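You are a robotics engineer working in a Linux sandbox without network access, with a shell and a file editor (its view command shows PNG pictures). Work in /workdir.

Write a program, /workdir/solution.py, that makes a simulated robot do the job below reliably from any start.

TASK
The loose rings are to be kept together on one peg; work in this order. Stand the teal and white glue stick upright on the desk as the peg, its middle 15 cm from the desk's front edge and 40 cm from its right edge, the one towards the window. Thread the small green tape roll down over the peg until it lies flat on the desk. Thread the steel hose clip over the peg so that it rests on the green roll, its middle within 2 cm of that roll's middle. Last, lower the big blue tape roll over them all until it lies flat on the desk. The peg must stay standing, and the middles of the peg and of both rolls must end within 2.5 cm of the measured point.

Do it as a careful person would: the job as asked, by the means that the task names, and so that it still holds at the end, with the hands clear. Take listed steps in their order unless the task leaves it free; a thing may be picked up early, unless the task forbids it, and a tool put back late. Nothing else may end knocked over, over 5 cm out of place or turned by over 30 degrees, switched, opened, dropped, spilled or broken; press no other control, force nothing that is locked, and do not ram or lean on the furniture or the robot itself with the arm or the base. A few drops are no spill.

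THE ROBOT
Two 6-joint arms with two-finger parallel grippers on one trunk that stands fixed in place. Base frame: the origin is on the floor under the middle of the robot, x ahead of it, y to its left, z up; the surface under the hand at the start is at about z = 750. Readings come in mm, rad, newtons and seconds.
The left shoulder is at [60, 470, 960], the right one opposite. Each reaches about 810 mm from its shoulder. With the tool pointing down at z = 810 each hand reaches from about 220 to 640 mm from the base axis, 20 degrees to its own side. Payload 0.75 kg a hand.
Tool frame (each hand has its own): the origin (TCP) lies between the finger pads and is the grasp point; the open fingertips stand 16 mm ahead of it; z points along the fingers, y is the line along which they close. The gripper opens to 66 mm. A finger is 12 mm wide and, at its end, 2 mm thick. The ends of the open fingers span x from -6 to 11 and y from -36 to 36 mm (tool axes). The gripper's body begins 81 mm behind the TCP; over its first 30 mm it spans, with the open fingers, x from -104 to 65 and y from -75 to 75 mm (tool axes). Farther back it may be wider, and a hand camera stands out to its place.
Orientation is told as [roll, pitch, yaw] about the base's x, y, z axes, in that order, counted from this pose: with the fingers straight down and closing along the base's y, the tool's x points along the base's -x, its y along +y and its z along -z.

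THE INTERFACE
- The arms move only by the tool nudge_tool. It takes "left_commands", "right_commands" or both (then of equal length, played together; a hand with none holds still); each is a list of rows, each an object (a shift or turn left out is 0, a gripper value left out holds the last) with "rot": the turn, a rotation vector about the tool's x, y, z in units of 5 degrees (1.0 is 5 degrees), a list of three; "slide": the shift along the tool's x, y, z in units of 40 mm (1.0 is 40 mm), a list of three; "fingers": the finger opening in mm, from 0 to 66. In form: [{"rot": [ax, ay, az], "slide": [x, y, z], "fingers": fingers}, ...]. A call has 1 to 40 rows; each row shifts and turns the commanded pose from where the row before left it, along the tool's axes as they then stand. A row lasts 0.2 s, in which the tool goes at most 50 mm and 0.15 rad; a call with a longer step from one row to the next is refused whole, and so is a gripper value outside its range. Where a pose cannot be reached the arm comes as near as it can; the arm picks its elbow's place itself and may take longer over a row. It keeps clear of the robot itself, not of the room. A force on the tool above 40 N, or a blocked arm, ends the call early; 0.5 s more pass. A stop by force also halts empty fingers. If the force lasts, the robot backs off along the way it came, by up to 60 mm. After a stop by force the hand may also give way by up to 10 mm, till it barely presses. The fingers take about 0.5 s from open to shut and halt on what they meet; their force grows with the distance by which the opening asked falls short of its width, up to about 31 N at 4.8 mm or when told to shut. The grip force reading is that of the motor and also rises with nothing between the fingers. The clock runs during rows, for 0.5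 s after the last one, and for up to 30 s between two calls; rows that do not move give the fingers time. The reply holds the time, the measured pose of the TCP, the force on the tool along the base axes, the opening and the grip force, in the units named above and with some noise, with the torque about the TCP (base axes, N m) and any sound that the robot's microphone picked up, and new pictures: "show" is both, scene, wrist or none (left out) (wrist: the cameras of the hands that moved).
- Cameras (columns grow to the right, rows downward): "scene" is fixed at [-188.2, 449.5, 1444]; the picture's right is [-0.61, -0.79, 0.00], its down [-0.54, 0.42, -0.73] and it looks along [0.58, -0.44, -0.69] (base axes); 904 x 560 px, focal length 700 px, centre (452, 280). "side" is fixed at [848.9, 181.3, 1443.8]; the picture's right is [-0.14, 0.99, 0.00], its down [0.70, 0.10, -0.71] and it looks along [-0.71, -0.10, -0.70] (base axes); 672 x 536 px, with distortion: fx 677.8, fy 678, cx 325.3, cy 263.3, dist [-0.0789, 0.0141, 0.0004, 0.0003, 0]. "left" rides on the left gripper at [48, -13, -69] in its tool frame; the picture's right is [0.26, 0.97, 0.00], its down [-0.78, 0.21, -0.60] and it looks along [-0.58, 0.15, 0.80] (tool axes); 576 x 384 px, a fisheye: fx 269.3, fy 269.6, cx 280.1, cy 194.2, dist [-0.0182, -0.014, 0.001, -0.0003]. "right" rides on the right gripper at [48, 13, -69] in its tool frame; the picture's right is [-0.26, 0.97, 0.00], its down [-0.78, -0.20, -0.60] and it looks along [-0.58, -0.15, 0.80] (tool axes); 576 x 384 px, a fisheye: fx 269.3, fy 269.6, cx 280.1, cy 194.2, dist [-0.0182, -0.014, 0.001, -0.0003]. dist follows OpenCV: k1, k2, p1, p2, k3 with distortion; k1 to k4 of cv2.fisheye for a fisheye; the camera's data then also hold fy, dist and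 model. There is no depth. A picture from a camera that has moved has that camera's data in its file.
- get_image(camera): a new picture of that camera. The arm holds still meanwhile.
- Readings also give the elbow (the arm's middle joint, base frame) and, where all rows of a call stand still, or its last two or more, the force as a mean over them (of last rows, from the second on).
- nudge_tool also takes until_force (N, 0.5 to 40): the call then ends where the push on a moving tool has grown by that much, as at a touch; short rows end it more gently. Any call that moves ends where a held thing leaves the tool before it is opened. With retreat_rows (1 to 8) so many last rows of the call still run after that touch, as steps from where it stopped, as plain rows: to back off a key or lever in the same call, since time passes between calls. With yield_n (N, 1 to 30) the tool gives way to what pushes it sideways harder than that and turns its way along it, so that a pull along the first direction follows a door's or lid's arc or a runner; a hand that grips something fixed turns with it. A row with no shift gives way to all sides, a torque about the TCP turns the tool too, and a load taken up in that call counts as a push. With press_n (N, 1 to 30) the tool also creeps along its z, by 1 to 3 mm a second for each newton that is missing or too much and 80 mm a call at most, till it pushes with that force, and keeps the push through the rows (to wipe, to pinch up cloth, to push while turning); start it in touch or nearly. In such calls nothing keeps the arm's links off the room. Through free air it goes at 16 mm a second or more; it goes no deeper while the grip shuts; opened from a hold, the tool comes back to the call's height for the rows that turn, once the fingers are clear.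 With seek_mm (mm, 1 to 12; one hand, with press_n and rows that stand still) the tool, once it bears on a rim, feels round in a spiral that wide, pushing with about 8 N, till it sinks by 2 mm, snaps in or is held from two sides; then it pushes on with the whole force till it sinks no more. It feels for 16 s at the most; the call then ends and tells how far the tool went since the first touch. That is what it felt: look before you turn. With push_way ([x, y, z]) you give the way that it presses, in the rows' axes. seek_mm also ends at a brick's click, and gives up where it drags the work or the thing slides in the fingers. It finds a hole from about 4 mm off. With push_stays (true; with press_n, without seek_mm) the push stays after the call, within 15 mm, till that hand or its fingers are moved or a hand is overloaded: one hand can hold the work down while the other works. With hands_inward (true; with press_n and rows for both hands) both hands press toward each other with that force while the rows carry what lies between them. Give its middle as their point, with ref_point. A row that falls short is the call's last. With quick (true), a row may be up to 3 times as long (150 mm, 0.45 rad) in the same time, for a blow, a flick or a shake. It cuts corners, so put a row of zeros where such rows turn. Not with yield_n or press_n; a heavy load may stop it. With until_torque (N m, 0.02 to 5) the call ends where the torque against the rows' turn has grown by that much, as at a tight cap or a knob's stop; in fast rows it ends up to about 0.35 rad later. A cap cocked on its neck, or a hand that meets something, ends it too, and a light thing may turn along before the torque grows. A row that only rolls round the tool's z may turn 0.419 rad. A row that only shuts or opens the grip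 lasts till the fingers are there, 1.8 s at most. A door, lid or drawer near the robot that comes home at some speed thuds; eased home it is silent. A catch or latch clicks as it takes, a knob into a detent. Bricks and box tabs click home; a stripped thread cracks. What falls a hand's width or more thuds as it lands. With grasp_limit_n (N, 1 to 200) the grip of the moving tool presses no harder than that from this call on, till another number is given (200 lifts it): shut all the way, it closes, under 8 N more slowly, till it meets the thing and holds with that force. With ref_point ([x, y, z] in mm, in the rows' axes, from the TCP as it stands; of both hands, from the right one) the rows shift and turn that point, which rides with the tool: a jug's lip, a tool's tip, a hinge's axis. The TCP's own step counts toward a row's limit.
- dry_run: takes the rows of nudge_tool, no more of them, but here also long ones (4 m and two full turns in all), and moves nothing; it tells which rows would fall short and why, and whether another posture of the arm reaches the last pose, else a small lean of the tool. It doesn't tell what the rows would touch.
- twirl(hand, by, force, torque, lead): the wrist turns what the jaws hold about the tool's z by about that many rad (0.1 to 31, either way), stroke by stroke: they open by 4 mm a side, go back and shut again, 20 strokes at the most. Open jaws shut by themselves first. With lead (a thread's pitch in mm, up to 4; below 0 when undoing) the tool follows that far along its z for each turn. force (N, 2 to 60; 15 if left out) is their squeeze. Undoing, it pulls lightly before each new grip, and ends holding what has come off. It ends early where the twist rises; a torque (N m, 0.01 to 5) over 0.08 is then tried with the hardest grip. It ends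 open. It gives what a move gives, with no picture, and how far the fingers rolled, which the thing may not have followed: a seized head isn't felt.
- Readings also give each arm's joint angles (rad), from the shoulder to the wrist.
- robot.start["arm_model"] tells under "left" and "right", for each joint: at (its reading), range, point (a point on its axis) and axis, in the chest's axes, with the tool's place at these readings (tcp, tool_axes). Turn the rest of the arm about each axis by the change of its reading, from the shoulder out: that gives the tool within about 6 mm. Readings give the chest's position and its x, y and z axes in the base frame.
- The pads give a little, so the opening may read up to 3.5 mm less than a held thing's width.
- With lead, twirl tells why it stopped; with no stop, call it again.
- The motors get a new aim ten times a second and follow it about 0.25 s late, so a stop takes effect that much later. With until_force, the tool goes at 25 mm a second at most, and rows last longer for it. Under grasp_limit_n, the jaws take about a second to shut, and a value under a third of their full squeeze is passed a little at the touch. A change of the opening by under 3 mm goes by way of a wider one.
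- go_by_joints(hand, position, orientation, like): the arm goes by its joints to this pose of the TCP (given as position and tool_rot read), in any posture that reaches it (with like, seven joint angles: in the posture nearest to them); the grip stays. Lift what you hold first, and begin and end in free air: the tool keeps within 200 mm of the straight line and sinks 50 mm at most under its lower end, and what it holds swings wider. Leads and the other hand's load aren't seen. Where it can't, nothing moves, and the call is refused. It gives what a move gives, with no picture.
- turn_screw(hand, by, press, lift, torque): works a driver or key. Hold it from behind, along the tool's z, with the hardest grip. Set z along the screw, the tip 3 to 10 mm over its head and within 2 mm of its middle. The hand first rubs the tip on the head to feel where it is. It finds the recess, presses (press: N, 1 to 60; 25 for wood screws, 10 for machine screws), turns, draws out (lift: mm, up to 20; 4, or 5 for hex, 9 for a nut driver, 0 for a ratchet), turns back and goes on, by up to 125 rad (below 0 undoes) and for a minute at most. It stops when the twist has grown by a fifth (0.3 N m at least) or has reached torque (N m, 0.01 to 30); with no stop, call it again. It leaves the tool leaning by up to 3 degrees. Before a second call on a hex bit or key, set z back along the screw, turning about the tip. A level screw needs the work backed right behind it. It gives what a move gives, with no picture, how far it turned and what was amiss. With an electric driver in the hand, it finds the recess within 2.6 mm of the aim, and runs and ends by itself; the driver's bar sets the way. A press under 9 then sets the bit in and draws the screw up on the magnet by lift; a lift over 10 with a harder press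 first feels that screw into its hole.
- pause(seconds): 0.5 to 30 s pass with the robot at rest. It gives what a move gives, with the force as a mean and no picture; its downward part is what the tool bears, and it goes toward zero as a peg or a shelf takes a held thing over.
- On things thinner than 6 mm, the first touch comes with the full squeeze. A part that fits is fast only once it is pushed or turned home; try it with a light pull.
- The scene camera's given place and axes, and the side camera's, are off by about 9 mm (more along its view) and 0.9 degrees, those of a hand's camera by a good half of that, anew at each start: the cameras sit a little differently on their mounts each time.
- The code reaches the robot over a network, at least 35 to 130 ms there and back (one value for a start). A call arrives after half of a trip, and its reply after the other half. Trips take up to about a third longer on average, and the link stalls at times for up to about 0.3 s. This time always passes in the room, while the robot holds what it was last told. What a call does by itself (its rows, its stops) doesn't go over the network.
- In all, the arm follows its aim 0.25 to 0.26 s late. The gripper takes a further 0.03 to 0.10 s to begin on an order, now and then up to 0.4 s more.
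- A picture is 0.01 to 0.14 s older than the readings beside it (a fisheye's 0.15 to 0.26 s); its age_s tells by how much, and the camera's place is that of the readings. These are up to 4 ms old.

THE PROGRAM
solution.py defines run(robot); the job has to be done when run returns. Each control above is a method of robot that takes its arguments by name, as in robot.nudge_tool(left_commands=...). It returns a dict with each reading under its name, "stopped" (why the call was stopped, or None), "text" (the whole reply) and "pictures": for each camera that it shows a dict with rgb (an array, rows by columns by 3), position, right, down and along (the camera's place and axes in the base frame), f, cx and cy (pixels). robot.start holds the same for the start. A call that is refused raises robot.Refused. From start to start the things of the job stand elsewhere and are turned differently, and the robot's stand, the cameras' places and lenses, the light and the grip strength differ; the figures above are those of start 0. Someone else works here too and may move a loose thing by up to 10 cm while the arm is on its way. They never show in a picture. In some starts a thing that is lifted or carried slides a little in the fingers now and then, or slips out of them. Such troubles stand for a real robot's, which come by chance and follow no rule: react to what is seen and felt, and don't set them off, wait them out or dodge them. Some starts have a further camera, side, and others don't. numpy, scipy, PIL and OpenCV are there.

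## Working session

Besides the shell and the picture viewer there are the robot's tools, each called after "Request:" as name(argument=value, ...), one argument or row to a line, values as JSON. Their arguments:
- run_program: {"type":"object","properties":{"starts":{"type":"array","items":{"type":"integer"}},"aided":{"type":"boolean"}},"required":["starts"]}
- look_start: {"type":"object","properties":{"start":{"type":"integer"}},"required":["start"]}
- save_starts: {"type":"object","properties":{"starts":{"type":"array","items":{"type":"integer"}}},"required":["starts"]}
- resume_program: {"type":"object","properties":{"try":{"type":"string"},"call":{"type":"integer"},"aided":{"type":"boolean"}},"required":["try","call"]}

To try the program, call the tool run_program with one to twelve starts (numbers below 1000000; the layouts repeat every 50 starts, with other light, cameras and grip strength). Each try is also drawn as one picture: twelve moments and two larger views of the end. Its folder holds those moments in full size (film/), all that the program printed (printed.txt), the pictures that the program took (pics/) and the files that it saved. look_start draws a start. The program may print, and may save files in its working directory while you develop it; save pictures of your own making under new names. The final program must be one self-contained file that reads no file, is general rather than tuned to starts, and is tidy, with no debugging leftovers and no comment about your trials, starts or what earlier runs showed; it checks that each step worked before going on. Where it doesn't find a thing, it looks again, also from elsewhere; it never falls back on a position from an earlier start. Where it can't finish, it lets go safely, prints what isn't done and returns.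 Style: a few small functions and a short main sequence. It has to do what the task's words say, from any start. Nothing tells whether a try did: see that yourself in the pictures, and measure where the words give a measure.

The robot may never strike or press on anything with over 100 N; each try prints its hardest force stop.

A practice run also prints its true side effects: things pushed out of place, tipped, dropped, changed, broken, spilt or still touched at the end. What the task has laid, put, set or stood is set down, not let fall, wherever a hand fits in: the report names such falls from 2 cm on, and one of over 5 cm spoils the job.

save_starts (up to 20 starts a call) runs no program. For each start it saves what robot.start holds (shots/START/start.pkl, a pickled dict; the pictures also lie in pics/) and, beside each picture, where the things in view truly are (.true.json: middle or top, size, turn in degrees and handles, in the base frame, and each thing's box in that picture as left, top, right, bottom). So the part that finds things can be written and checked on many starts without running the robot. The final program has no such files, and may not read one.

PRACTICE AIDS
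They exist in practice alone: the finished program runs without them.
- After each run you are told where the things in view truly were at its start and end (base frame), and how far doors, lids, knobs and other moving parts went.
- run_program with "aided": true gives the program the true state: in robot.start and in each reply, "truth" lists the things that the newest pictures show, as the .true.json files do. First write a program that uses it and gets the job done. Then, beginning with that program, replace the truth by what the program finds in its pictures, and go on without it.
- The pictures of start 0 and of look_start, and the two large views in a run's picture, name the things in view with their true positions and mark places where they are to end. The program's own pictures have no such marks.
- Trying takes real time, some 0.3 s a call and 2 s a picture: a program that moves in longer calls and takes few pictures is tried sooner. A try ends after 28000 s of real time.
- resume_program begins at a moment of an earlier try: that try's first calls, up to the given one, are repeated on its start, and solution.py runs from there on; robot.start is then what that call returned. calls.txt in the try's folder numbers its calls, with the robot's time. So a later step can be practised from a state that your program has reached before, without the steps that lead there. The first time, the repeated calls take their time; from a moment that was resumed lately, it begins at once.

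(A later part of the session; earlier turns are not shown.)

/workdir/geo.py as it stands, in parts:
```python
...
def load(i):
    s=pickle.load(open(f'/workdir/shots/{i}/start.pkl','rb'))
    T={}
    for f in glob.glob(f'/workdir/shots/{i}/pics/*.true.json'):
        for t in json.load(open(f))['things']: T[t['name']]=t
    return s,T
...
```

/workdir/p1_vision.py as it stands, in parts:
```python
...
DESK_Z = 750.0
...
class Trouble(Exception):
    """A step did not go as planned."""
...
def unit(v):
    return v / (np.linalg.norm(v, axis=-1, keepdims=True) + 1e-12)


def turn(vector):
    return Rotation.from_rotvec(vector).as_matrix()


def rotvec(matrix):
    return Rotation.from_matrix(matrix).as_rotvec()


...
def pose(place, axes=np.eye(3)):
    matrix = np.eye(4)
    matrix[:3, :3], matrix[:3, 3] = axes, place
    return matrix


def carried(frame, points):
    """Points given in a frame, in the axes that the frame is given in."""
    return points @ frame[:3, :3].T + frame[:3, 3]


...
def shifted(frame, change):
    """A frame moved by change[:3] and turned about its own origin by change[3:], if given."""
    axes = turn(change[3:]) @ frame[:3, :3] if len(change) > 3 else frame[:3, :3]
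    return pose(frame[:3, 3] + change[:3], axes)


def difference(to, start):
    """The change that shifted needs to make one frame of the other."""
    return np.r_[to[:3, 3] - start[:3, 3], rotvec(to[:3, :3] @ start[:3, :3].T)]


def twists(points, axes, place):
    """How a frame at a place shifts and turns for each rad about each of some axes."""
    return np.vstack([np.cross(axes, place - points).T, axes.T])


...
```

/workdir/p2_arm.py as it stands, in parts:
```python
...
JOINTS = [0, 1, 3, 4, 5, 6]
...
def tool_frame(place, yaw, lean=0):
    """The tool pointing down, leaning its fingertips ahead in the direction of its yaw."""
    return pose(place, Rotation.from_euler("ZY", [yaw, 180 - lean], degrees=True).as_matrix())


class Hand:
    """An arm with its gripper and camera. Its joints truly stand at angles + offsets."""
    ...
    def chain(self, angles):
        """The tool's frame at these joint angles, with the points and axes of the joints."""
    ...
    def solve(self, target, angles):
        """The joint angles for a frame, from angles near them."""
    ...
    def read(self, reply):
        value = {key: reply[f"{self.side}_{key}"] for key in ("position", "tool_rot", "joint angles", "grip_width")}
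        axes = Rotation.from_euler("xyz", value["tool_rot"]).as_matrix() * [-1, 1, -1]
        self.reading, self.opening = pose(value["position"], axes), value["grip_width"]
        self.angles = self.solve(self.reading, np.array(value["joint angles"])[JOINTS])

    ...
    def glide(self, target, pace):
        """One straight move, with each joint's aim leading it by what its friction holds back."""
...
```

```bash
cd /workdir && cat runs/007_start2/out.txt; cut -c1-45 runs/007_start11/out.txt | paste - - -
```

```text
-> [ 300.  350. 1000.]
   err [-1.5  0.2  0. ] [-0.7 -0.2  0.1] dq [ -5.  -10.2   9.3   9.4  -7.2  -6.1] lag [ 2.  -6.8 -0.3 -5.9 11.7  2.6]
-> [400. -70. 940.]
   err [ 0.  -0.1 -2.9] [-0.4  0.3 -0.1] dq [ 0.1  7.6 -4.1 -0.8  5.6  2.2] lag [ -3.1   9.4  -4.9   4.3 -10.1  -5.7]
   err [-0.2 -0.1 -4.3] [-0.1  0.4 -0. ] dq [-1.3  6.4  3.6  4.8 -4.9 -2.6] lag [ -1.8 -31.    9.6  -0.5  -5.2  -3.1]
-> [400. -70. 915.]
   err [-0.5  0.   3.5] [ 0.1 -0.7  0.3] dq [ 3.5 -9.8  5.7 -9.6 -4.9  1.8] lag [ 0.7 12.8  3.9  2.1 -0.3 -4.9]
   err [-0.   0.1  1. ] [-0.1  0.1  0.2] dq [-0.8  0.1 -4.2  3.1  6.2 -5.9] lag [-4.5 12.7 -9.8  6.   2.4  1. ]
-> [400. -70. 900.]
   err [-0.2  0.1 -0.6] [-0.   0.   0.1] dq [ 0.3  0.7  1.1  0.5 -1.7 -1.3] lag [ 1.2 12.   7.1 -1.5 -4.9  2.4]
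   err [-0.3  0.  -0.9] [-0.1  0.1  0.1] dq [ 0.3  1.6  0.1  0.5  0.4 -1.3] lag [ 0.9 10.4  7.  -2.  -5.3  3.6]
-> [400. -70. 890.]
   err [-0.1  0.4  1. ] [-0.   0.   0.1] dq [ 0.5 -0.6 -2.6  0.4  3.3 -1. ] lag [ 0.4 11.   9.6 -2.3 -8.6  4.7]
   err [ 0.   0.3 -0.4] [-0.1  0.1  0.1] dq [ 0.2  2.2 -2.8  0.5  2.6 -1.4] lag [  0.1   8.8  12.4  -2.8 -11.2   6. ]
-> [402. -70. 890.]
   err [1.9 0.5 0.8] [ 0.4 -0.3 -0.3] dq [-1.6 -0.4  0.1 -1.8 -8.6  5.1] lag [-4.3  9.2 -5.6 -1.  -2.7  0.9]
   err [ 0.  -1.1 -0.2] [-0.3  0.1 -0.1] dq [-0.4  0.1 -0.8 -3.5  5.7  3.6] lag [ 2.2  9.1 -4.9  2.5  0.7 -2.7]
-> [400. -68. 890.]
   err [ 0.4  0.4 -0. ] [ 0.  -0.2  0.3] dq [-0.   0.8 -0.8 -0.2 -1.9 -4.9] lag [ 2.2  8.3 -4.   2.7 -6.4  2.2]
   err [0.1 2.4 0.4] [ 0.6 -0.1  0.2] dq [ 0.7  1.  -0.9  8.  -9.  -7.2] lag [ 1.5  7.3 -3.1 -5.3  2.6  9.5]
-> [400. -70. 890.]
   err [-1.9 -3.2 -5.2] [-1.   0.7 -0.2] dq [ 0.1  6.3  3.4 -4.7 11.3  6.8] lag [ -4.6 -33.   11.5  -0.6   0.2   2.7]
   err [0.5 1.  1.2] [ 0.5  0.1 -0.4] dq [-1.2 -0.7 -1.9  6.3 -2.3  2.6] lag [ -3.4 -32.3  -4.6   0.1  -6.5   0.1]
-> [400. -70. 940.]
   err [ 0.1 -1.3 -0.8] [-0.  -0.2  0. ] dq [-0.9 -3.3  8.5 -2.8 -7.1 -0.4] lag [  3.5 -29.  -13.1  -4.1   9.6   0.5]
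   err [-0.9 -0.6  1.9] [-0.3 -0.1  0.2] dq [ 2.1 -4.2 -0.5 -4.9  6.7 -0.2] lag [  1.5   9.1 -12.6   0.7   3.    0.7]
-> [ 330. -300.  940.]
   err [-0.   1.6  2.6] [ 0.8 -0.2 -0.2] dq [-2.4 -7.4 -0.8 11.6 -2.2 -3.6] lag [ -2.1 -17.5   6.3 -10.9   5.1   4.3]
   err [-0.6 -1.  -0.8] [-0.1  0.1  0. ] dq [-1.7 -0.9  3.9  0.1 -1.1 -2.1] lag [  5.6  17.4   2.3 -11.    6.2   6.4]
-> [ 330. -300.  915.]
   err [ 0.8  0.8 -0. ] [ 0.1 -0.2 -0. ] dq [ 0.9  0.3 -0.4 -0.2 -4.9  1.6] lag [  4.7  17.1   2.7 -10.7   2.1   4.8]
   err [-0.3 -1.4 -0.7] [-0.2  0.2  0.1] dq [-2.1  1.2  1.2 -2.1  2.6 -2.5] lag [ 0.7 15.8  1.5 -8.6  8.5  7.3]
-> [ 330. -300.  900.]
   err [0.6 1.1 0.2] [-0.1 -0.2  0. ] dq [ 4.5  1.8 -3.  -4.8 -0.6  6.6] lag [ 2.3 14.1  4.5 -3.8  0.1  0.6]
   err [-0.7  0.5  0.3] [ 0.5  0.  -0.3] dq [-1.8 -4.   3.9  8.1 -4.1 -0.5] lag [ -1.9 -15.9   0.6  -4.9   4.2   1.1]
-> [ 330. -300.  890.]
   err [ 0.4 -0.1 -0.2] [-0.3  0.   0.2] dq [ 1.5  3.  -3.1 -4.7  3.2  0.7] lag [ 2.6 15.1  3.7 -7.2  1.   0.4]
   err [-0.2  0.8 -0.7] [ 0.1  0.3 -0.1] dq [-0.8  4.3 -2.7  6.2  2.2 -2.6] lag [ -2.7 -23.3   6.4  -6.4  -1.2   3.1]
-> [ 332. -300.  890.]
   err [ 1.9 -0.1  3.4] [ 0.2 -0.7  0.1] dq [-1.9 -8.9 -2.1 -2.9 -0.9 -1.7] lag [ -0.8 -14.3  -9.5 -10.6  -0.3   4.8]
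   err [-0.8 -0.4 -1.5] [-0.4  0.2  0.5] dq [ 3.3  3.9  1.  -5.8  1.2 -1.9] lag [ 2.  15.7  7.5 -4.8 -1.5  6.7]
-> [ 330. -298.  890.]
   err [-0.7 -0.7  0.3] [ 0.1  0.1 -0.5] dq [-2.5 -3.5  3.3  3.6  0.1  5. ] lag [  4.5 -14.8   4.3  -1.4  -1.6   8.6]
   err [1.7 1.7 0.3] [ 0.2 -0.1 -0.3] dq [-0.2  4.4 -6.9  3.4 -0.7  3.5] lag [  4.7  14.8  -6.9 -11.8  -0.9   5.1]
-> [ 330. -300.  890.]
   err [-0.2 -0.4 -0.6] [-0.2  0.   0.3] dq [ 1.1  1.3  0.8 -3.5  0.  -2.3] lag [ -2.4 -20.5  10.4  -8.3  -1.    0.4]
   err [-1.1 -0.6 -0.3] [ 0.2  0.1 -0. ] dq [-2.9 -3.1  5.2  6.  -2.3 -5.7] lag [  0.4 -17.3   5.1  -7.3   1.3   6.1]
-> [ 330. -300.  940.]
   err [-1.  -0.7  0.1] [-0.3 -0.2 -0.2] dq [ 4.2 -3.7  4.  -7.7  0.1 10.9] lag [  2.2 -13.6 -16.8  -6.7  10.2   2.2]
   err [-0.5 -0.2  0. ] [ 0.1  0.4 -0.1] dq [-2.9  1.3 -1.5  5.7  5.  -3.6] lag [ -0.8  19.1 -15.3  -5.3   5.2  -1.2]
-> [400.  60. 940.]
   err [ 1.1 -1.4 -4.5] [-0.9 -0.6  0.1] dq [  2.3   5.2   3.6 -17.9  -1.4   1.6] lag [  2.9  13.9 -18.9   5.6   6.6  -2.8]
   err [-1.5  1.4 -2.9] [-0.1  0.6  0.2] dq [ 0.4  9.4 -9.4 10.2  7.3 -4.7] lag [ -3.5 -29.5  -9.5   2.4  -0.7   1.9]
-> [400.  60. 915.]
   err [ 1.4 -0.5  2. ] [ 0.2 -0.4 -0.1] dq [-1.  -5.   4.3 -4.9 -6.   0.8] lag [-2.5  9.5  4.1  0.4 -3.7  1.1]
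   err [-1.1  0.5 -0.2] [ 0.   0.1 -0.2] dq [ 2.1 -0.4  1.3 -0.6 -0.6  5.7] lag [  1.5   9.9 -15.2   7.9   5.9  -4.5]
-> [400.  60. 900.]
   err [0.5 0.3 1.2] [ 0.   0.1 -0.1] dq [-0.9  1.6 -7.1  2.   5.8 -0.3] lag [-3.6  8.3 10.   5.9 -9.  -4.2]
   err [-0.8  0.7 -1. ] [0.1 0.  0.1] dq [ 1.4  1.1  1.6  1.1 -3.4 -0.4] lag [  1.  -26.8   8.3   4.8  -5.6  -3.8]
-> [400.  60. 890.]
   err [-0.  -0.5  1.3] [0.  0.1 0.1] dq [-1.3 -2.8  0.7  3.3  2.4 -3.2] lag [-3.7 10.1  7.6  1.6 -8.  -0.5]
   err [ 0.7 -1.6 -1.9] [-0.4 -0.1  0. ] dq [-1.2  1.4  2.4 -4.5  1.6 -0.3] lag [ 3.4  8.7  5.2 -0.9 -9.6 -0.2]
-> [402.  60. 890.]
   err [0.4 2.8 3.3] [ 0.5 -0.3  0.1] dq [ 1.8  0.7 -9.4  0.1 -1.9 -0.4] lag [-4.4  8.  -3.4  5.9 -7.7  0.2]
   err [-1.7 -2.  -6.6] [-0.4  0.3 -0.1] dq [  0.9   0.9  18.5  -1.4 -11.    3.4] lag [-5.3  7.1 -3.9  7.3  3.4 -3.2]
-> [400.  62. 890.]
   err [0.6 0.2 4.4] [-0.1  0.2 -0.1] dq [ -1.2   0.  -15.6   2.2  17.9  -0.7] lag [ 1.9  7.1 -6.2  5.1 -5.6 -2.4]
   err [ 0.3  0.4 -1.5] [ 0.4 -0.1  0.2] dq [ -1.1  -1.2   9.3   4.2 -14.8  -5.5] lag [3.  8.3 2.4 1.  0.2 3.1]
-> [400.  60. 890.]
   err [-0.4 -1.3 -4.1] [-0.6  0.3 -0.2] dq [ 0.3  7.  -2.6 -3.5  7.9  4. ] lag [ -3.3 -32.7   5.   -2.6   1.3  -1. ]
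   err [ 0.4 -0.6 -3.6] [-0.3  0.1 -0.2] dq [-0.2  6.  -0.4 -3.3 -0.2  3.5] lag [ -3.1 -38.7   5.4   7.7  -7.5  -4.5]
-> [400.  60. 940.]
   err [1.3 0.3 1.1] [ 0.1 -0.1 -0.1] dq [-1.4  3.  -8.6 -0.2  4.   0.5] lag [ -1.7 -41.7  -3.9   8.   -2.5  -4.9]
   err [-1.8  1.  -0.1] [ 0.3 -0.2  0.1] dq [  3.5  -6.4  13.9  -0.7 -14.1   1.5] lag [  0.9 -35.3   0.2   8.7   2.7  -6.5]
-> [ 300.  350. 1000.]	   err [-1.7 -3.4  0.4] [-0.5  0.1 -0.1] dq [	-> [400. -70. 940.]
   err [-0.6 -1.5 -1.5] [-0.2 -0.  -0.2] dq [	   err [ 0.1  1.3 -1.5] [-0.1  0.2  0.5] dq [	-> [400. -70. 915.]
   err [-0.5 -0.5  0.8] [-0.4 -0.1 -0.1] dq [	   err [ 0.8 -0.9 -1.1] [-0.2  0.1 -0. ] dq [	-> [400. -70. 900.]
   err [-1.5  0.6  1.9] [ 0.2 -0.1  0. ] dq [	   err [2.4 2.  1.1] [ 0.4 -0.2  0. ] dq [ -1	-> [400. -70. 890.]
   err [-0.8 -1.6 -2.8] [-0.4 -0.2  0.1] dq [	   err [ 0.5 -2.3 -1.4] [-0.1  0.5  0. ] dq [	-> [402. -70. 890.]
   err [-1.   0.4  1.4] [0.2 0.1 0.1] dq [ 0.	   err [1.5 1.  0.6] [-0.1 -0.2 -0.2] dq [ 0.	-> [400. -68. 890.]
   err [-2.  -1.2 -3.4] [-0.4  0.3 -0.1] dq [	   err [1.3 1.4 1. ] [ 0.5  0.3 -0.6] dq [-2.	-> [400. -70. 890.]
   err [ 1.3 -1.  -2.5] [-0.3 -0.5  0.3] dq [	   err [-0.7  0.8  1.2] [-0.   0.2  0.2] dq [	-> [400. -70. 940.]
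   err [ 0.3 -0.8  0.4] [ 0.1 -0.3 -0.2] dq [	   err [-0.9  0.2  0.9] [ 0.3  0.1 -0.3] dq [	-> [ 330. -300.  940.]
   err [-1.5  0.8  3. ] [ 0.4 -0.4  0.8] dq [	   err [ 1.9 -1.  -0.6] [-0.   0.1 -0.1] dq [	-> [ 330. -300.  915.]
   err [-1.2  0.7  0.2] [ 0.2 -0.2 -0.2] dq [	   err [0.3 0.1 0. ] [ 0.   0.2 -0.3] dq [-1.	-> [ 330. -300.  900.]
   err [-1.8 -0.2  0.6] [ 0.1 -0.2  0. ] dq [	   err [1.6 0.7 0.4] [-0.4  0.2  0.2] dq [  2	-> [ 330. -300.  890.]
   err [ 0.2  0.2 -1.3] [ 0.2 -0.  -0.1] dq [	   err [-0.   1.   0.8] [ 0.4 -0.1 -0.1] dq [	-> [ 332. -300.  890.]
   err [ 2.1 -1.5  0.9] [-0.2  0.1 -0.2] dq [	   err [-1.2  0.5 -0.8] [-0.2  0.1  0.4] dq [	-> [ 330. -298.  890.]
   err [-0.2  1.1 -0.4] [ 0.6 -0.2  0.1] dq [	   err [ 0.9 -0.8  1.3] [-0.4 -0.1  0. ] dq [	-> [ 330. -300.  890.]
   err [-0.3 -0.5 -1.5] [0.2 0.1 0.1] dq [-4.	   err [-0.5  0.6  0.8] [-0.2 -0.2  0. ] dq [	-> [ 330. -300.  940.]
   err [-0.  -0.2 -0.3] [0.  0.2 0. ] dq [-1.	   err [-0.7  0.9  0.4] [0.  0.2 0.1] dq [ 2.	-> [400.  60. 940.]
   err [-1.2 -1.9 -6. ] [-1.   0.2 -0.2] dq [	   err [1.1 2.5 1.2] [ 0.4 -0.3 -0.2] dq [  1	-> [400.  60. 915.]
   err [ 0.2 -5.  -7.9] [-0.6  0.2  0.2] dq [	   err [-0.4  2.2  7.3] [ 0.4  0.  -0.3] dq [	-> [400.  60. 900.]
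   err [ 1.6 -0.5 -0.8] [-0.1 -0.1  0.2] dq [	   err [-2.1  0.9 -2.9] [-0.   0.3 -0.2] dq [	-> [400.  60. 890.]
   err [0.2 0.7 2.5] [-0.1 -0.2  0.2] dq [  1	   err [ 0.2  0.  -0.7] [ 0.1 -0.1 -0. ] dq [	-> [402.  60. 890.]
   err [ 0.8 -0.3  1.9] [ 0.  -0.1 -0.2] dq [	   err [-0.3 -1.8 -2. ] [-0.3  0.2 -0.1] dq [	-> [400.  62. 890.]
   err [1.3 1.2 1.5] [ 0.3 -0.2  0.1] dq [-1.	   err [-2.2 -1.8 -6.3] [-0.6  0.5  0.5] dq [	-> [400.  60. 890.]
   err [ 1.4  0.3 -4.2] [ 0.1 -0.2 -0.4] dq [	   err [0.2 0.6 3.1] [ 0.2 -0.   0.1] dq [-0.	-> [400.  60. 940.]
   err [ 1.2 -0.2  0.2] [-0.3  0.2  0.1] dq [	   err [-2.1  0.5 -1.9] [ 0.  -0.1  0. ] dq [	
```

```bash
cd /workdir && cat > x_exp.py <<'E'

import pickle
np.set_printoptions(precision=1,suppress=True,linewidth=200)
def run(robot):
    L,R=Hand(robot,'left'),Hand(robot,'right')
    f=open('out.txt','w'); LOG=[]
    L.glide(tool_frame([300,350,1000],-20),20)
    R.glide(tool_frame([400,-70,900],50,20),20)
    def step(H,d,n=1):
        frames=[H.chain(H.aim+d*k/n)[0] for k in range(n+1)]; H.aim=H.aim+d
        steps = [np.linalg.solve(a, b) for a, b in zip(frames, frames[1:])]
        rows = [{"slide": list(step[:3, 3] / 40), "rot": list(np.degrees(rotvec(step[:3, :3])) / 5)} for step in steps]
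        r=robot.nudge_tool(right_commands=rows); H.read(r); return r
    a0,q0=R.aim.copy(),R.angles.copy()
    for mask in ([1,0,0,1,0,1],[0,0,1,0,1,0],[0,1,0,0,0,0]):
      for s in [1]*7+[-1]*14+[1]*7:
        r=step(R,s*np.array([1.5,7,4,3,3,3])*1e-3*mask)
        LOG.append(np.r_[R.aim-a0,R.angles-q0,np.array(r['right_joint angles'])[JOINTS]]*1e3)
    pickle.dump(np.array(LOG),open('log.pkl','wb'))
E
cat p1_vision.py p2_arm.py x_exp.py > solution.py; python3 -c "import matplotlib; print(matplotlib.__version__)"
```

```text
Traceback (most recent call last):
  File "<string>", line 1, in <module>
    import matplotlib; print(matplotlib.__version__)
    ^^^^^^^^^^^^^^^^^
ModuleNotFoundError: No module named 'matplotlib'
```

Request:
run_program(
  starts=[11],
)

```text
start 11: the program ran to its end; ended at 71 s after 86 calls; force stops 0; side effects: none; picture: runs/008_start11/film.png
truly, at the start (base frame, mm): glue stick middle [451.0, -20.0, 798.0], turned 46.0 degrees; teal desk front strip top [385.0, 400.0, 750.0], turned -90.0 degrees; insulating tape middle [357.0, 54.0, 759.0], turned 121.0 degrees; hose clip middle [356.0, -202.0, 756.0], turned 53.0 degrees; masking tape middle [313.0, 293.0, 762.0], turned -24.0 degrees; reject bin middle [595.0, -235.0, 775.0], turned -90.0 degrees; pass bin middle [595.0, -105.0, 775.0], turned -90.0 degrees; green-spot cap middle [561.0, 11.0, 821.0], turned -40.0 degrees; green-topped cylinder middle [561.0, 11.0, 789.0], turned -40.0 degrees; mode dial middle [546.0, 181.0, 802.0], turned to 0.0 degrees (shut 0.0, open 60.0); blue-spot cap middle [561.0, 83.0, 821.0], turned -90.0 degrees; speed dial middle [546.0, 246.0, 802.0], turned to 90.0 degrees (shut 0.0, open 180.0); orange-spot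 cap middle [629.0, 11.0, 821.0], turned 60.0 degrees; blue-topped cylinder middle [561.0, 83.0, 789.0], turned -90.0 degrees; rear belt selector middle [546.0, 312.0, 802.0], turned to 0.0 degrees (shut -45.0, open 45.0); orange-topped cylinder middle [629.0, 11.0, 789.0], turned 60.0 degrees
truly, at the end (base frame, mm): glue stick middle [451.0, -20.0, 798.0], turned 46.0 degrees; teal desk front strip top [385.0, 400.0, 750.0], turned -90.0 degrees; insulating tape middle [357.0, 54.0, 759.0], turned 121.0 degrees; hose clip middle [356.0, -202.0, 756.0], turned 53.0 degrees; masking tape middle [313.0, 293.0, 762.0], turned -24.0 degrees; green-spot cap middle [561.0, 11.0, 821.0], turned -40.0 degrees; green-topped cylinder middle [561.0, 11.0, 789.0], turned -40.0 degrees; blue-spot cap middle [561.0, 83.0, 821.0], turned -90.0 degrees; pass bin middle [595.0, -105.0, 775.0], turned -90.0 degrees; blue-topped cylinder middle [561.0, 83.0, 789.0], turned -90.0 degrees; orange-spot cap middle [629.0, 11.0, 821.0], turned 60.0 degrees; orange-topped cylinder middle [629.0, 11.0, 789.0], turned 60.0 degrees; grey test piece tray middle [595.0, 47.0, 759.0], turned -90.0 degrees; yellow-spot cap middle [629.0, 83.0, 821.0], turned 10.0 degrees; reject bin middle [595.0, -235.0, 775.0], turned -90.0 degrees; yellow-topped cylinder middle [629.0, 83.0, 789.0], turned 10.0 degrees
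truly, parts that move: mode dial turns from 0 (shut) to 60 (open) degrees: 0 at the start, 0 to 0 on the way, 0 at the end; speed dial turns from 0 (shut) to 180 (open) degrees: 90 at the start, 90 to 90 on the way, 90 at the end; rear belt selector turns from -45 (shut) to 45 (open) degrees: 0 at the start, 0 to 0 on the way, 0 at the end; front belt selector turns from -45 (shut) to 45 (open) degrees: 0 at the start, 0 to 0 on the way, 0 at the end
```

```bash
cd /workdir && python3 -c "
import pickle,numpy as np
np.set_printoptions(precision=0,suppress=True,linewidth=200)
L=pickle.load(open('runs/008_start11/log.pkl','rb'))
L[:,12:]-=L[0,12:]-L[0,6:12]
for b in range(3):
    B=L[28*b:28*b+28]
    for j in range(6):
        if np.ptp(B[:,j])>0: print('aim',j,' '.join('%3.0f'%v for v in B[:,j]))
        print('  q',j,' '.join('%3.0f'%v for v in B[:,6+j]))
    print()
print(abs(L[:,12:]-L[:,6:12]).max(0))
"
```

```text
aim 0   1   3   4   6   7   9  10   9   7   6   4   3   1   0  -1  -3  -4  -6  -7  -9 -10  -9  -7  -6  -4  -3  -1   0
  q 0   2   7   7   9  10  12  13  13  13  11  10  10   9   6   6   3   1  -1  -1  -3  -5  -5  -5  -1  -2  -1   0   2
  q 1   2   1   5   5   6   5   6   6   6   7   8   7   8   8   8   8   9   8   8   8  10  10  10   9   9  10  10  11
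  q 2  -1   2  -7  -8  -9  -7  -8  -8  -8  -8  -9  -7  -9 -11 -12 -10 -13 -11 -12 -12 -14 -14 -12 -11 -11 -13 -13 -14
aim 3   3   6   9  12  15  18  21  18  15  12   9   6   3   0  -3  -6  -9 -12 -15 -18 -21 -18 -15 -12  -9  -6  -3  -0
  q 3   2  -0  16  11  11  12  19  21  19  18  12   4   3   1   2  -3  -3  -8 -15 -14 -16 -19 -17 -22  -4  -6  -5  -3
  q 4  -4  -7  -2  -1  -1  -2  -7  -5  -5  -6  -6  -9  -1   3   3   0   4   0   1   1   3   3  -2  -3  -2  -3   1   1
aim 5   3   6   9  12  15  18  21  18  15  12   9   6   3   0  -3  -6  -9 -12 -15 -18 -21 -18 -15 -12  -9  -6  -3   0
  q 5  -4   0  -6   8   9  12  16  16  12   7   6   9   9  -4  -4  -5 -15 -17 -17 -17 -29 -26 -20 -12 -23 -12 -10 -11

  q 0   3   3   3   3   4   4   4   3   4   6   5   6   6   4   4   4   4   3   4   3   4   4   3   3   3   4   5   4
  q 1  11  12  12  11  12  12  12  12  12  11  11  12  12  12  13  12  12  13  14  13  14  13  13  14  13  13  13  13
aim 2   4   8  12  16  20  24  28  24  20  16  12   8   4   0  -4  -8 -12 -16 -20 -24 -28 -24 -20 -16 -12  -8  -4   0
  q 2 -10  -7  -3   2   3  16  17  17  14  13  10   1  -3  -4 -11 -13 -17 -22 -31 -30 -33 -32 -32 -31 -24 -25 -18 -15
  q 3  -4   3   1   0   0  -3  -0   0  -3  -1  -4   3   1   4   4   2   2   4   1   3   3   3   3  -0   3   0  -3   2
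aim 4   3   6   9  12  15  18  21  18  15  12   9   6   3   0  -3  -6  -9 -12 -15 -18 -21 -18 -15 -12  -9  -6  -3   0
  q 4  -4   2   1   8  11   8  13  14  14  12   8   9   5  -7  -4  -5 -14 -11  -8 -22 -21 -23 -23 -18 -19 -12 -10  -7
  q 5  -9  -9 -11 -10 -10  -8 -10 -12  -7  -5  -3  -9  -7 -11 -11  -9  -9 -11  -9 -10 -10 -10 -10 -12  -9  -8  -5  -9

  q 0   5   5   5   5   4   4   5   4   5   4   5   4   7   7   7   6   7   7   6   6   5   6   6   5   4   4   5   5
aim 1   7  14  21  28  35  42  49  42  35  28  21  14   7  -0  -7 -14 -21 -28 -35 -42 -49 -42 -35 -28 -21 -14  -7  -0
  q 1  14  19  27  32  39  43  53  53  53  53  53  52  52  51  45  34  28  23   9   8  -1  -1  -2  -2  -2  -2  -1   6
  q 2 -15 -13 -13 -12 -12 -10 -12 -11 -10 -12 -12 -11 -13 -12 -12 -12 -13 -13 -10 -10 -12 -13 -11 -10  -9 -10 -11  -9
  q 3  -3  -3  -2  -3  -0   0  -0  -0  -3   0   1   1  -4  -0  -0   0   0   0   1   1   1   1   1   1   1   1  -4  -4
  q 4  -7  -7  -6  -5  -4  -9  -6  -0  -1   2   1   2   4   2   0  -0  -3  -2  -8  -2   1  -5 -11  -9  -5  -4  -0  -6
  q 5  -7  -6  -8  -6  -9  -9  -9  -9  -7  -5  -3  -3   0   0  -0  -1  -1  -1  -3  -2  -2  -2  -2  -4  -5  -5  -3  -3

[2. 2. 3. 5. 4. 6.]
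```

```bash
cd /workdir && cat p1_vision.py p2_arm.py > core.py && python3 - <<'E'
import pickle,numpy as np
from core import *
np.set_printoptions(precision=2,suppress=True,linewidth=200)
L=pickle.load(open('runs/008_start11/log.pkl','rb'))
L[:,12:]-=L[0,12:]-L[0,6:12]
for b in range(2):
    B=L[28*b:28*b+28]
    for j in range(6):
        if np.ptp(B[:,j])>0: print('aim',j,' '.join('%3.0f'%v for v in B[:,j]))
        print('  q',j,' '.join('%3.0f'%v for v in B[:,12+j]))
class Rb: pass
for i in (0,2,11,22):
    log=pickle.load(open(f'runs/004_start{i}/log.pkl','rb')); rb=Rb(); rb.start=log[0][4]
    for side in('left','right'):
        H=Hand(rb,side); D=[];M=[];M2=[]
        for n,tag,p,R,r in log[1:]:
            if n!=side: continue
            H.read(r); F=H.chain(np.array(r[side+'_joint angles'])[JOINTS])[0]; D.append(difference(F,H.reading)*[1,1,1,1e3,1e3,1e3])
            if side in r['pictures']:
                pic=r['pictures'][side]; C=pose(pic['position'],turn(rotvec(np.array([pic['right'],pic['down'],pic['along']]).T)))
                for A,O in((H.reading,M),(F,M2)):
                    m=np.linalg.solve(A,C); O.append(np.r_[m[:3,3],rotvec(m[:3,:3])*1e3])
        print(i,side,np.mean(D,0),np.std(D,0),'| cam vs reading',np.std(M,0),'vs fk',np.std(M2,0))
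E
```

```text
aim 0   1   3   4   6   7   9  10   9   7   6   4   3   1   0  -1  -3  -4  -6  -7  -9 -10  -9  -7  -6  -4  -3  -1   0
  q 0   2   8   8   9   9  13  13  13  13  11   9   9   9   6   6   4   1  -1  -1  -3  -6  -6  -5  -1  -1  -1   1   2
  q 1   2   2   3   5   5   5   5   5   5   5   7   7   7   7   7   7   7   7   9   9   9   9   9   9   9   9   9  10
  q 2  -1  -1  -8 -10 -10 -10 -10 -10 -10 -10 -10 -10 -10 -11 -11 -11 -11 -13 -13 -13 -13 -13 -13 -13 -13 -15 -13 -15
aim 3   3   6   9  12  15  18  21  18  15  12   9   6   3   0  -3  -6  -9 -12 -15 -18 -21 -18 -15 -12  -9  -6  -3  -0
  q 3   2   0  16  12  12  12  19  21  19  19  12   5   4   4   4  -1  -3  -7 -14 -14 -14 -15 -17 -19  -3  -5  -3  -3
  q 4  -4  -4  -1   1   1   1  -6  -4  -4  -4  -6  -6   1   3   3   3   3   3   3   3   3   3   1   1   1  -2   1   1
aim 5   3   6   9  12  15  18  21  18  15  12   9   6   3   0  -3  -6  -9 -12 -15 -18 -21 -18 -15 -12  -9  -6  -3   0
  q 5  -4  -2  -8   4   6  10  15  13  10   4   4   4   4  -6  -8  -8 -18 -20 -20 -20 -32 -32 -22 -18 -23 -13 -13 -13
  q 0   2   2   2   2   2   4   4   4   4   4   6   6   6   6   4   4   4   4   4   4   4   4   2   2   2   2   4   6
  q 1  10  10  10  10  10  10  10  10  10  10  10  10  12  12  12  12  12  12  12  12  12  12  12  12  12  12  12  12
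aim 2   4   8  12  16  20  24  28  24  20  16  12   8   4   0  -4  -8 -12 -16 -20 -24 -28 -24 -20 -16 -12  -8  -4   0
  q 2 -10  -6  -4   1   4  17  17  17  13  11   8   1  -4  -4 -11 -15 -18 -24 -31 -31 -32 -32 -32 -32 -25 -25 -20 -17
  q 3  -3   5   2   2   2  -1   0  -1  -1   4  -3   2   2   4   5   4   4   5   4   4   5   5   5   2   4   2  -1   2
aim 4   3   6   9  12  15  18  21  18  15  12   9   6   3   0  -3  -6  -9 -12 -15 -18 -21 -18 -15 -12  -9  -6  -3   0
  q 4  -2   3   3  10  10   8  15  15  15  13  10  10   8  -6  -2  -2 -11  -9  -8 -20 -22 -22 -22 -16 -16  -9  -8  -6
  q 5 -11 -15 -13 -13 -13 -11 -11 -11 -11 -11  -8  -9  -9 -11 -13 -13 -13 -13 -13 -15 -15 -15 -15 -15 -11 -11  -9  -9
0 left [ 0.02  0.02  0.04  0.34  0.18 -0.38] [0.37 0.22 0.4  0.97 1.04 1.35] | cam vs reading [0.61 0.46 0.31 0.51 0.81 0.38] vs fk [0.73 0.41 0.3  1.31 0.88 0.94]
0 right [-0.01  0.16  0.14 -0.18  0.47 -0.27] [0.21 0.31 0.29 1.07 1.06 0.68] | cam vs reading [0.22 0.26 0.1  0.8  0.48 0.53] vs fk [0.33 0.19 0.27 1.   0.58 0.65]
2 left [ 0.22 -0.05 -0.11 -0.01  0.44  0.18] [0.28 0.25 0.33 1.11 0.81 0.86] | cam vs reading [0.28 0.36 0.31 0.79 0.74 0.51] vs fk [0.35 0.48 0.33 0.79 0.9  1.01]
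2 right [ 0.28 -0.03 -0.01 -0.09  0.24  0.31] [0.18 0.25 0.32 0.8  0.82 1.09] | cam vs reading [0.18 0.13 0.18 0.5  0.63 0.66] vs fk [0.26 0.16 0.24 0.63 0.8  0.83]
11 left [-0.02 -0.14 -0.07  0.3   0.56 -0.16] [0.22 0.16 0.25 1.1  0.73 1.18] | cam vs reading [0.34 0.25 0.14 0.89 0.67 0.56] vs fk [0.34 0.33 0.24 1.12 0.7  1.03]
11 right [ 0.07 -0.1   0.    0.13 -0.16  0.12] [0.2  0.24 0.3  0.95 0.9  1.02] | cam vs reading [0.21 0.18 0.14 0.98 0.94 0.84] vs fk [0.21 0.25 0.23 1.09 0.91 0.8 ]
22 left [-0.26 -0.01 -0.03 -0.03  0.01 -0.02] [0.21 0.2  0.36 0.99 0.77 1.38] | cam vs reading [0.18 0.38 0.33 0.87 0.62 0.52] vs fk [0.24 0.42 0.34 0.52 0.67 1.31]
22 right [-0.15 -0.11 -0.14  0.04 -0.3  -0.11] [0.3  0.24 0.27 0.82 0.74 1.2 ] | cam vs reading [0.23 0.16 0.15 0.7  0.77 0.63] vs fk [0.3  0.26 0.16 0.93 0.94 0.78]
```

```bash
cd /workdir && df -h . | tail -1; du -sh runs/*; ls runs/004_start2 runs/004_start2/pics | head -30; cat runs/004_start2/pics/$(ls runs/004_start2/pics | grep json | sed -n 8p) | head -c 900; python3 - <<'E'
import pickle
log=pickle.load(open('/workdir/runs/004_start2/log.pkl','rb'))
r=log[3][4]; print({k:v for k,v in r['pictures']['left'].items() if k!='rgb'}); print(r['truth'][:3]); print(r.keys())
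E
```

```text
/dev/vda        252G  2.2G   80G   3% /
20M	runs/003_start0
48M	runs/004_start0
36M	runs/004_start11
36M	runs/004_start2
36M	runs/004_start22
6.3M	runs/005_start0
6.2M	runs/006_start0
6.1M	runs/007_start11
6.4M	runs/007_start2
6.0M	runs/008_start11
runs/004_start2:
calls.txt
film
film.png
log.pkl
pics
printed.txt
solution.py

runs/004_start2/pics:
000_left.json
000_left.png
000_right.json
000_right.png
000_scene.json
000_scene.png
000_side.json
000_side.png
002_left.json
002_left.png
003_left.json
003_left.png
005_left.json
005_left.png
006_left.json
006_left.png
008_left.json
008_left.png
009_left.json
009_left.png
{"position": [255.3, 183.0, 990.3], "right": [0.5717, 0.8203, -0.0196], "down": [0.6284, -0.4224, 0.6532], "along": [0.5275, -0.3858, -0.7569], "f": 269.3, "cx": 280.1, "cy": 194.2, "fy": 269.6, "dist": [-0.0182, -0.014, 0.001, -0.0003], "model": "fisheye", "age_s": 0.248}{'position': array([255.5, 182.8, 990. ]), 'right': array([ 0.5727,  0.8196, -0.0173]), 'down': array([ 0.6274, -0.4246,  0.6528]), 'along': array([ 0.5277, -0.3846, -0.7574]), 'f': 269.3, 'cx': 280.1, 'cy': 194.2, 'fy': 269.6, 'dist': array([-0.0182, -0.014 ,  0.001 , -0.0003]), 'model': 'fisheye', 'age_s': 0.236}
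[{'name': 'glue stick', 'centre': [469.0, 112.0, 798.0], 'size': [25.0, 24.0, 97.0], 'yaw': 2.0, 'tilt': 0, 'foot_top_z': [750.0, 847.0]}, {'name': 'teal desk front strip', 'top': [385.0, 400.0, 750.0], 'size': [1320.0, 240.0], 'yaw': -90.0}, {'name': 'insulating tape', 'centre': [421.0, 11.0, 759.0], 'size': [62.0, 62.0, 19.0], 'yaw': 141.0, 'tilt': 0, 'foot_top_z': [750.0, 769.0]}]
dict_keys(['stopped', 'text', 'time_s', 'left_position', 'left_tool_rot', 'left_wrist_force', 'left_mean force', 'left_torque', 'left_grip_width', 'left_gripper_force', 'left_joint angles', 'left_elbow', 'right_position', 'right_tool_rot', 'right_wrist_force', 'right_mean force', 'right_torque', 'right_grip_width', 'right_gripper_force', 'right_joint angles', 'right_elbow', "left joints allow a turn about the tool's z of", 'chest position', 'chest axes', 'truth', 'pictures'])
```

```bash
cd /workdir && cat > p2_arm.py <<'E'


# ---------------------------------------------------------------- arms

JOINTS = [0, 1, 3, 4, 5, 6]
SLACK = np.array([6, 34, 18, 7, 9, 7]) * 1e-3       # a joint's aim moves this far before it turns back
NEGLIGIBLE = np.array([1, 2, 2, 3, 3, 6]) * 1e-3
TRAVEL_Z = DESK_Z + 150


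def tool_frame(place, yaw, lean=0):
    """The tool pointing down, leaning its fingertips ahead in the direction of its yaw."""
    return pose(place, Rotation.from_euler("ZY", [yaw, 180 - lean], degrees=True).as_matrix())


class Hand:
    """An arm with its gripper and camera. Its joints truly stand at angles + offsets."""

    def __init__(self, robot, side):
        self.robot, self.side = robot, side
        model, chest = robot.start["arm_model"][side], np.array(robot.start["chest position"])
        self.zero, self.axes, self.points = (np.array(model[key])[JOINTS] for key in ("at", "axis", "point"))
        self.points += chest
        self.tool = pose(chest + model["tcp"], turn(rotvec(np.transpose(model["tool_axes"]))))
        camera = robot.start["pictures"][side]
        axes = np.transpose([camera[key] for key in ("right", "down", "along")])
        self.mount = np.linalg.solve(self.tool, pose(camera["position"], turn(rotvec(axes))))
        self.offsets, self.calibrated = np.zeros(6), False
        self.load = self.grip = None
        self.read(robot.start)
        self.aim, self.way = self.angles, np.zeros(6)

    @property
    def frame(self):
        return self.chain(self.angles + self.offsets)[0]

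    def chain(self, angles):
        """The tool's frame at these joint angles, with the points and axes of the joints."""
        link, points, axes = np.eye(4), [], []
        spins = turn(unit(self.axes) * (angles - self.zero)[:, None])
        for point, axis, spin in zip(self.points, self.axes, spins):
            points.append(carried(link, point))
            axes.append(link[:3, :3] @ axis)
            link = link @ pose(point - spin @ point, spin)
        return link @ self.tool, np.array(points), np.array(axes)

    def solve(self, target, angles):
        """The joint angles for a frame, from angles near them."""
        for _ in range(12):
            frame, points, axes = self.chain(angles)
            step = np.linalg.solve(twists(points, axes, frame[:3, 3]), difference(target, frame))
            angles = angles + step / max(1, abs(step).max() / .3)
            if abs(step).max() < 1e-4:
                return angles
        raise Trouble(f"the {self.side} arm cannot reach a pose")

    def read(self, reply):
        self.angles = np.array(reply[f"{self.side}_joint angles"])[JOINTS]
        self.opening = reply[f"{self.side}_grip_width"]
        return reply

    def play(self, rows):
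        reply = self.read(self.robot.nudge_tool(**{f"{self.side}_commands": rows}))
        if reply["stopped"]:
            self.aim, self.way = self.angles, np.zeros(6)
            raise Trouble(f"the {self.side} arm was stopped: {reply['stopped']}")

    def glide(self, target, pace=20):
        """One straight move at pace mm a row, taking up the slack of each joint that turns back."""
        start, angles, aims, way = self.frame, self.angles, [self.aim], self.way
        change = difference(target, start)
        count = int(max(np.linalg.norm(change[:3]) / pace, np.linalg.norm(change[3:]) / .08)) + 2
        for k in range(1, count + 1):
            step = self.solve(shifted(start, change * k / count), angles + self.offsets) - self.offsets - angles
            reversal = np.where(abs(step) * count > NEGLIGIBLE, np.sign(step) - way, 0)
            aims.append(aims[-1] + step + reversal * SLACK / 2)
            angles, way = angles + step, way + reversal
        frames = [self.chain(aim)[0] for aim in aims]
        steps = [np.linalg.solve(a, b) for a, b in zip(frames, frames[1:])]
        rows = [{"slide": list(step[:3, 3] / 40), "rot": list(np.degrees(rotvec(step[:3, :3])) / 5)} for step in steps]
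        self.aim, self.way = aims[-1], way
        for first in range(0, count, 40):
            self.play(rows[first:first + 40])
        return difference(self.frame, target)[:3]
E
cat > x_exp.py <<'E'

import pickle
def run(robot):
    L,R=Hand(robot,'left'),Hand(robot,'right'); LOG=[('start',robot.start)]
    def look(H,p,yaw,lean):
        H.glide(tool_frame(p,yaw,lean)); LOG.append((H.side,H.read(robot.get_image(camera=H.side))))
    R.glide(tool_frame([330,-330,950],0))
    look(L,[340,200,900],-60,0); look(L,[340,400,900],-75,0); L.glide(tool_frame([300,380,980],-20))
    look(R,[360,-300,930],-75,0); look(R,[340,-380,900],-60,-10)
    look(R,[340,-130,900],60,0); look(R,[340,-330,900],60,0); look(R,[320,-220,900],10,0)
    pickle.dump(LOG,open('log.pkl','wb'))
E
cat p1_vision.py p2_arm.py x_exp.py > solution.py
```

```text
(no output)
```

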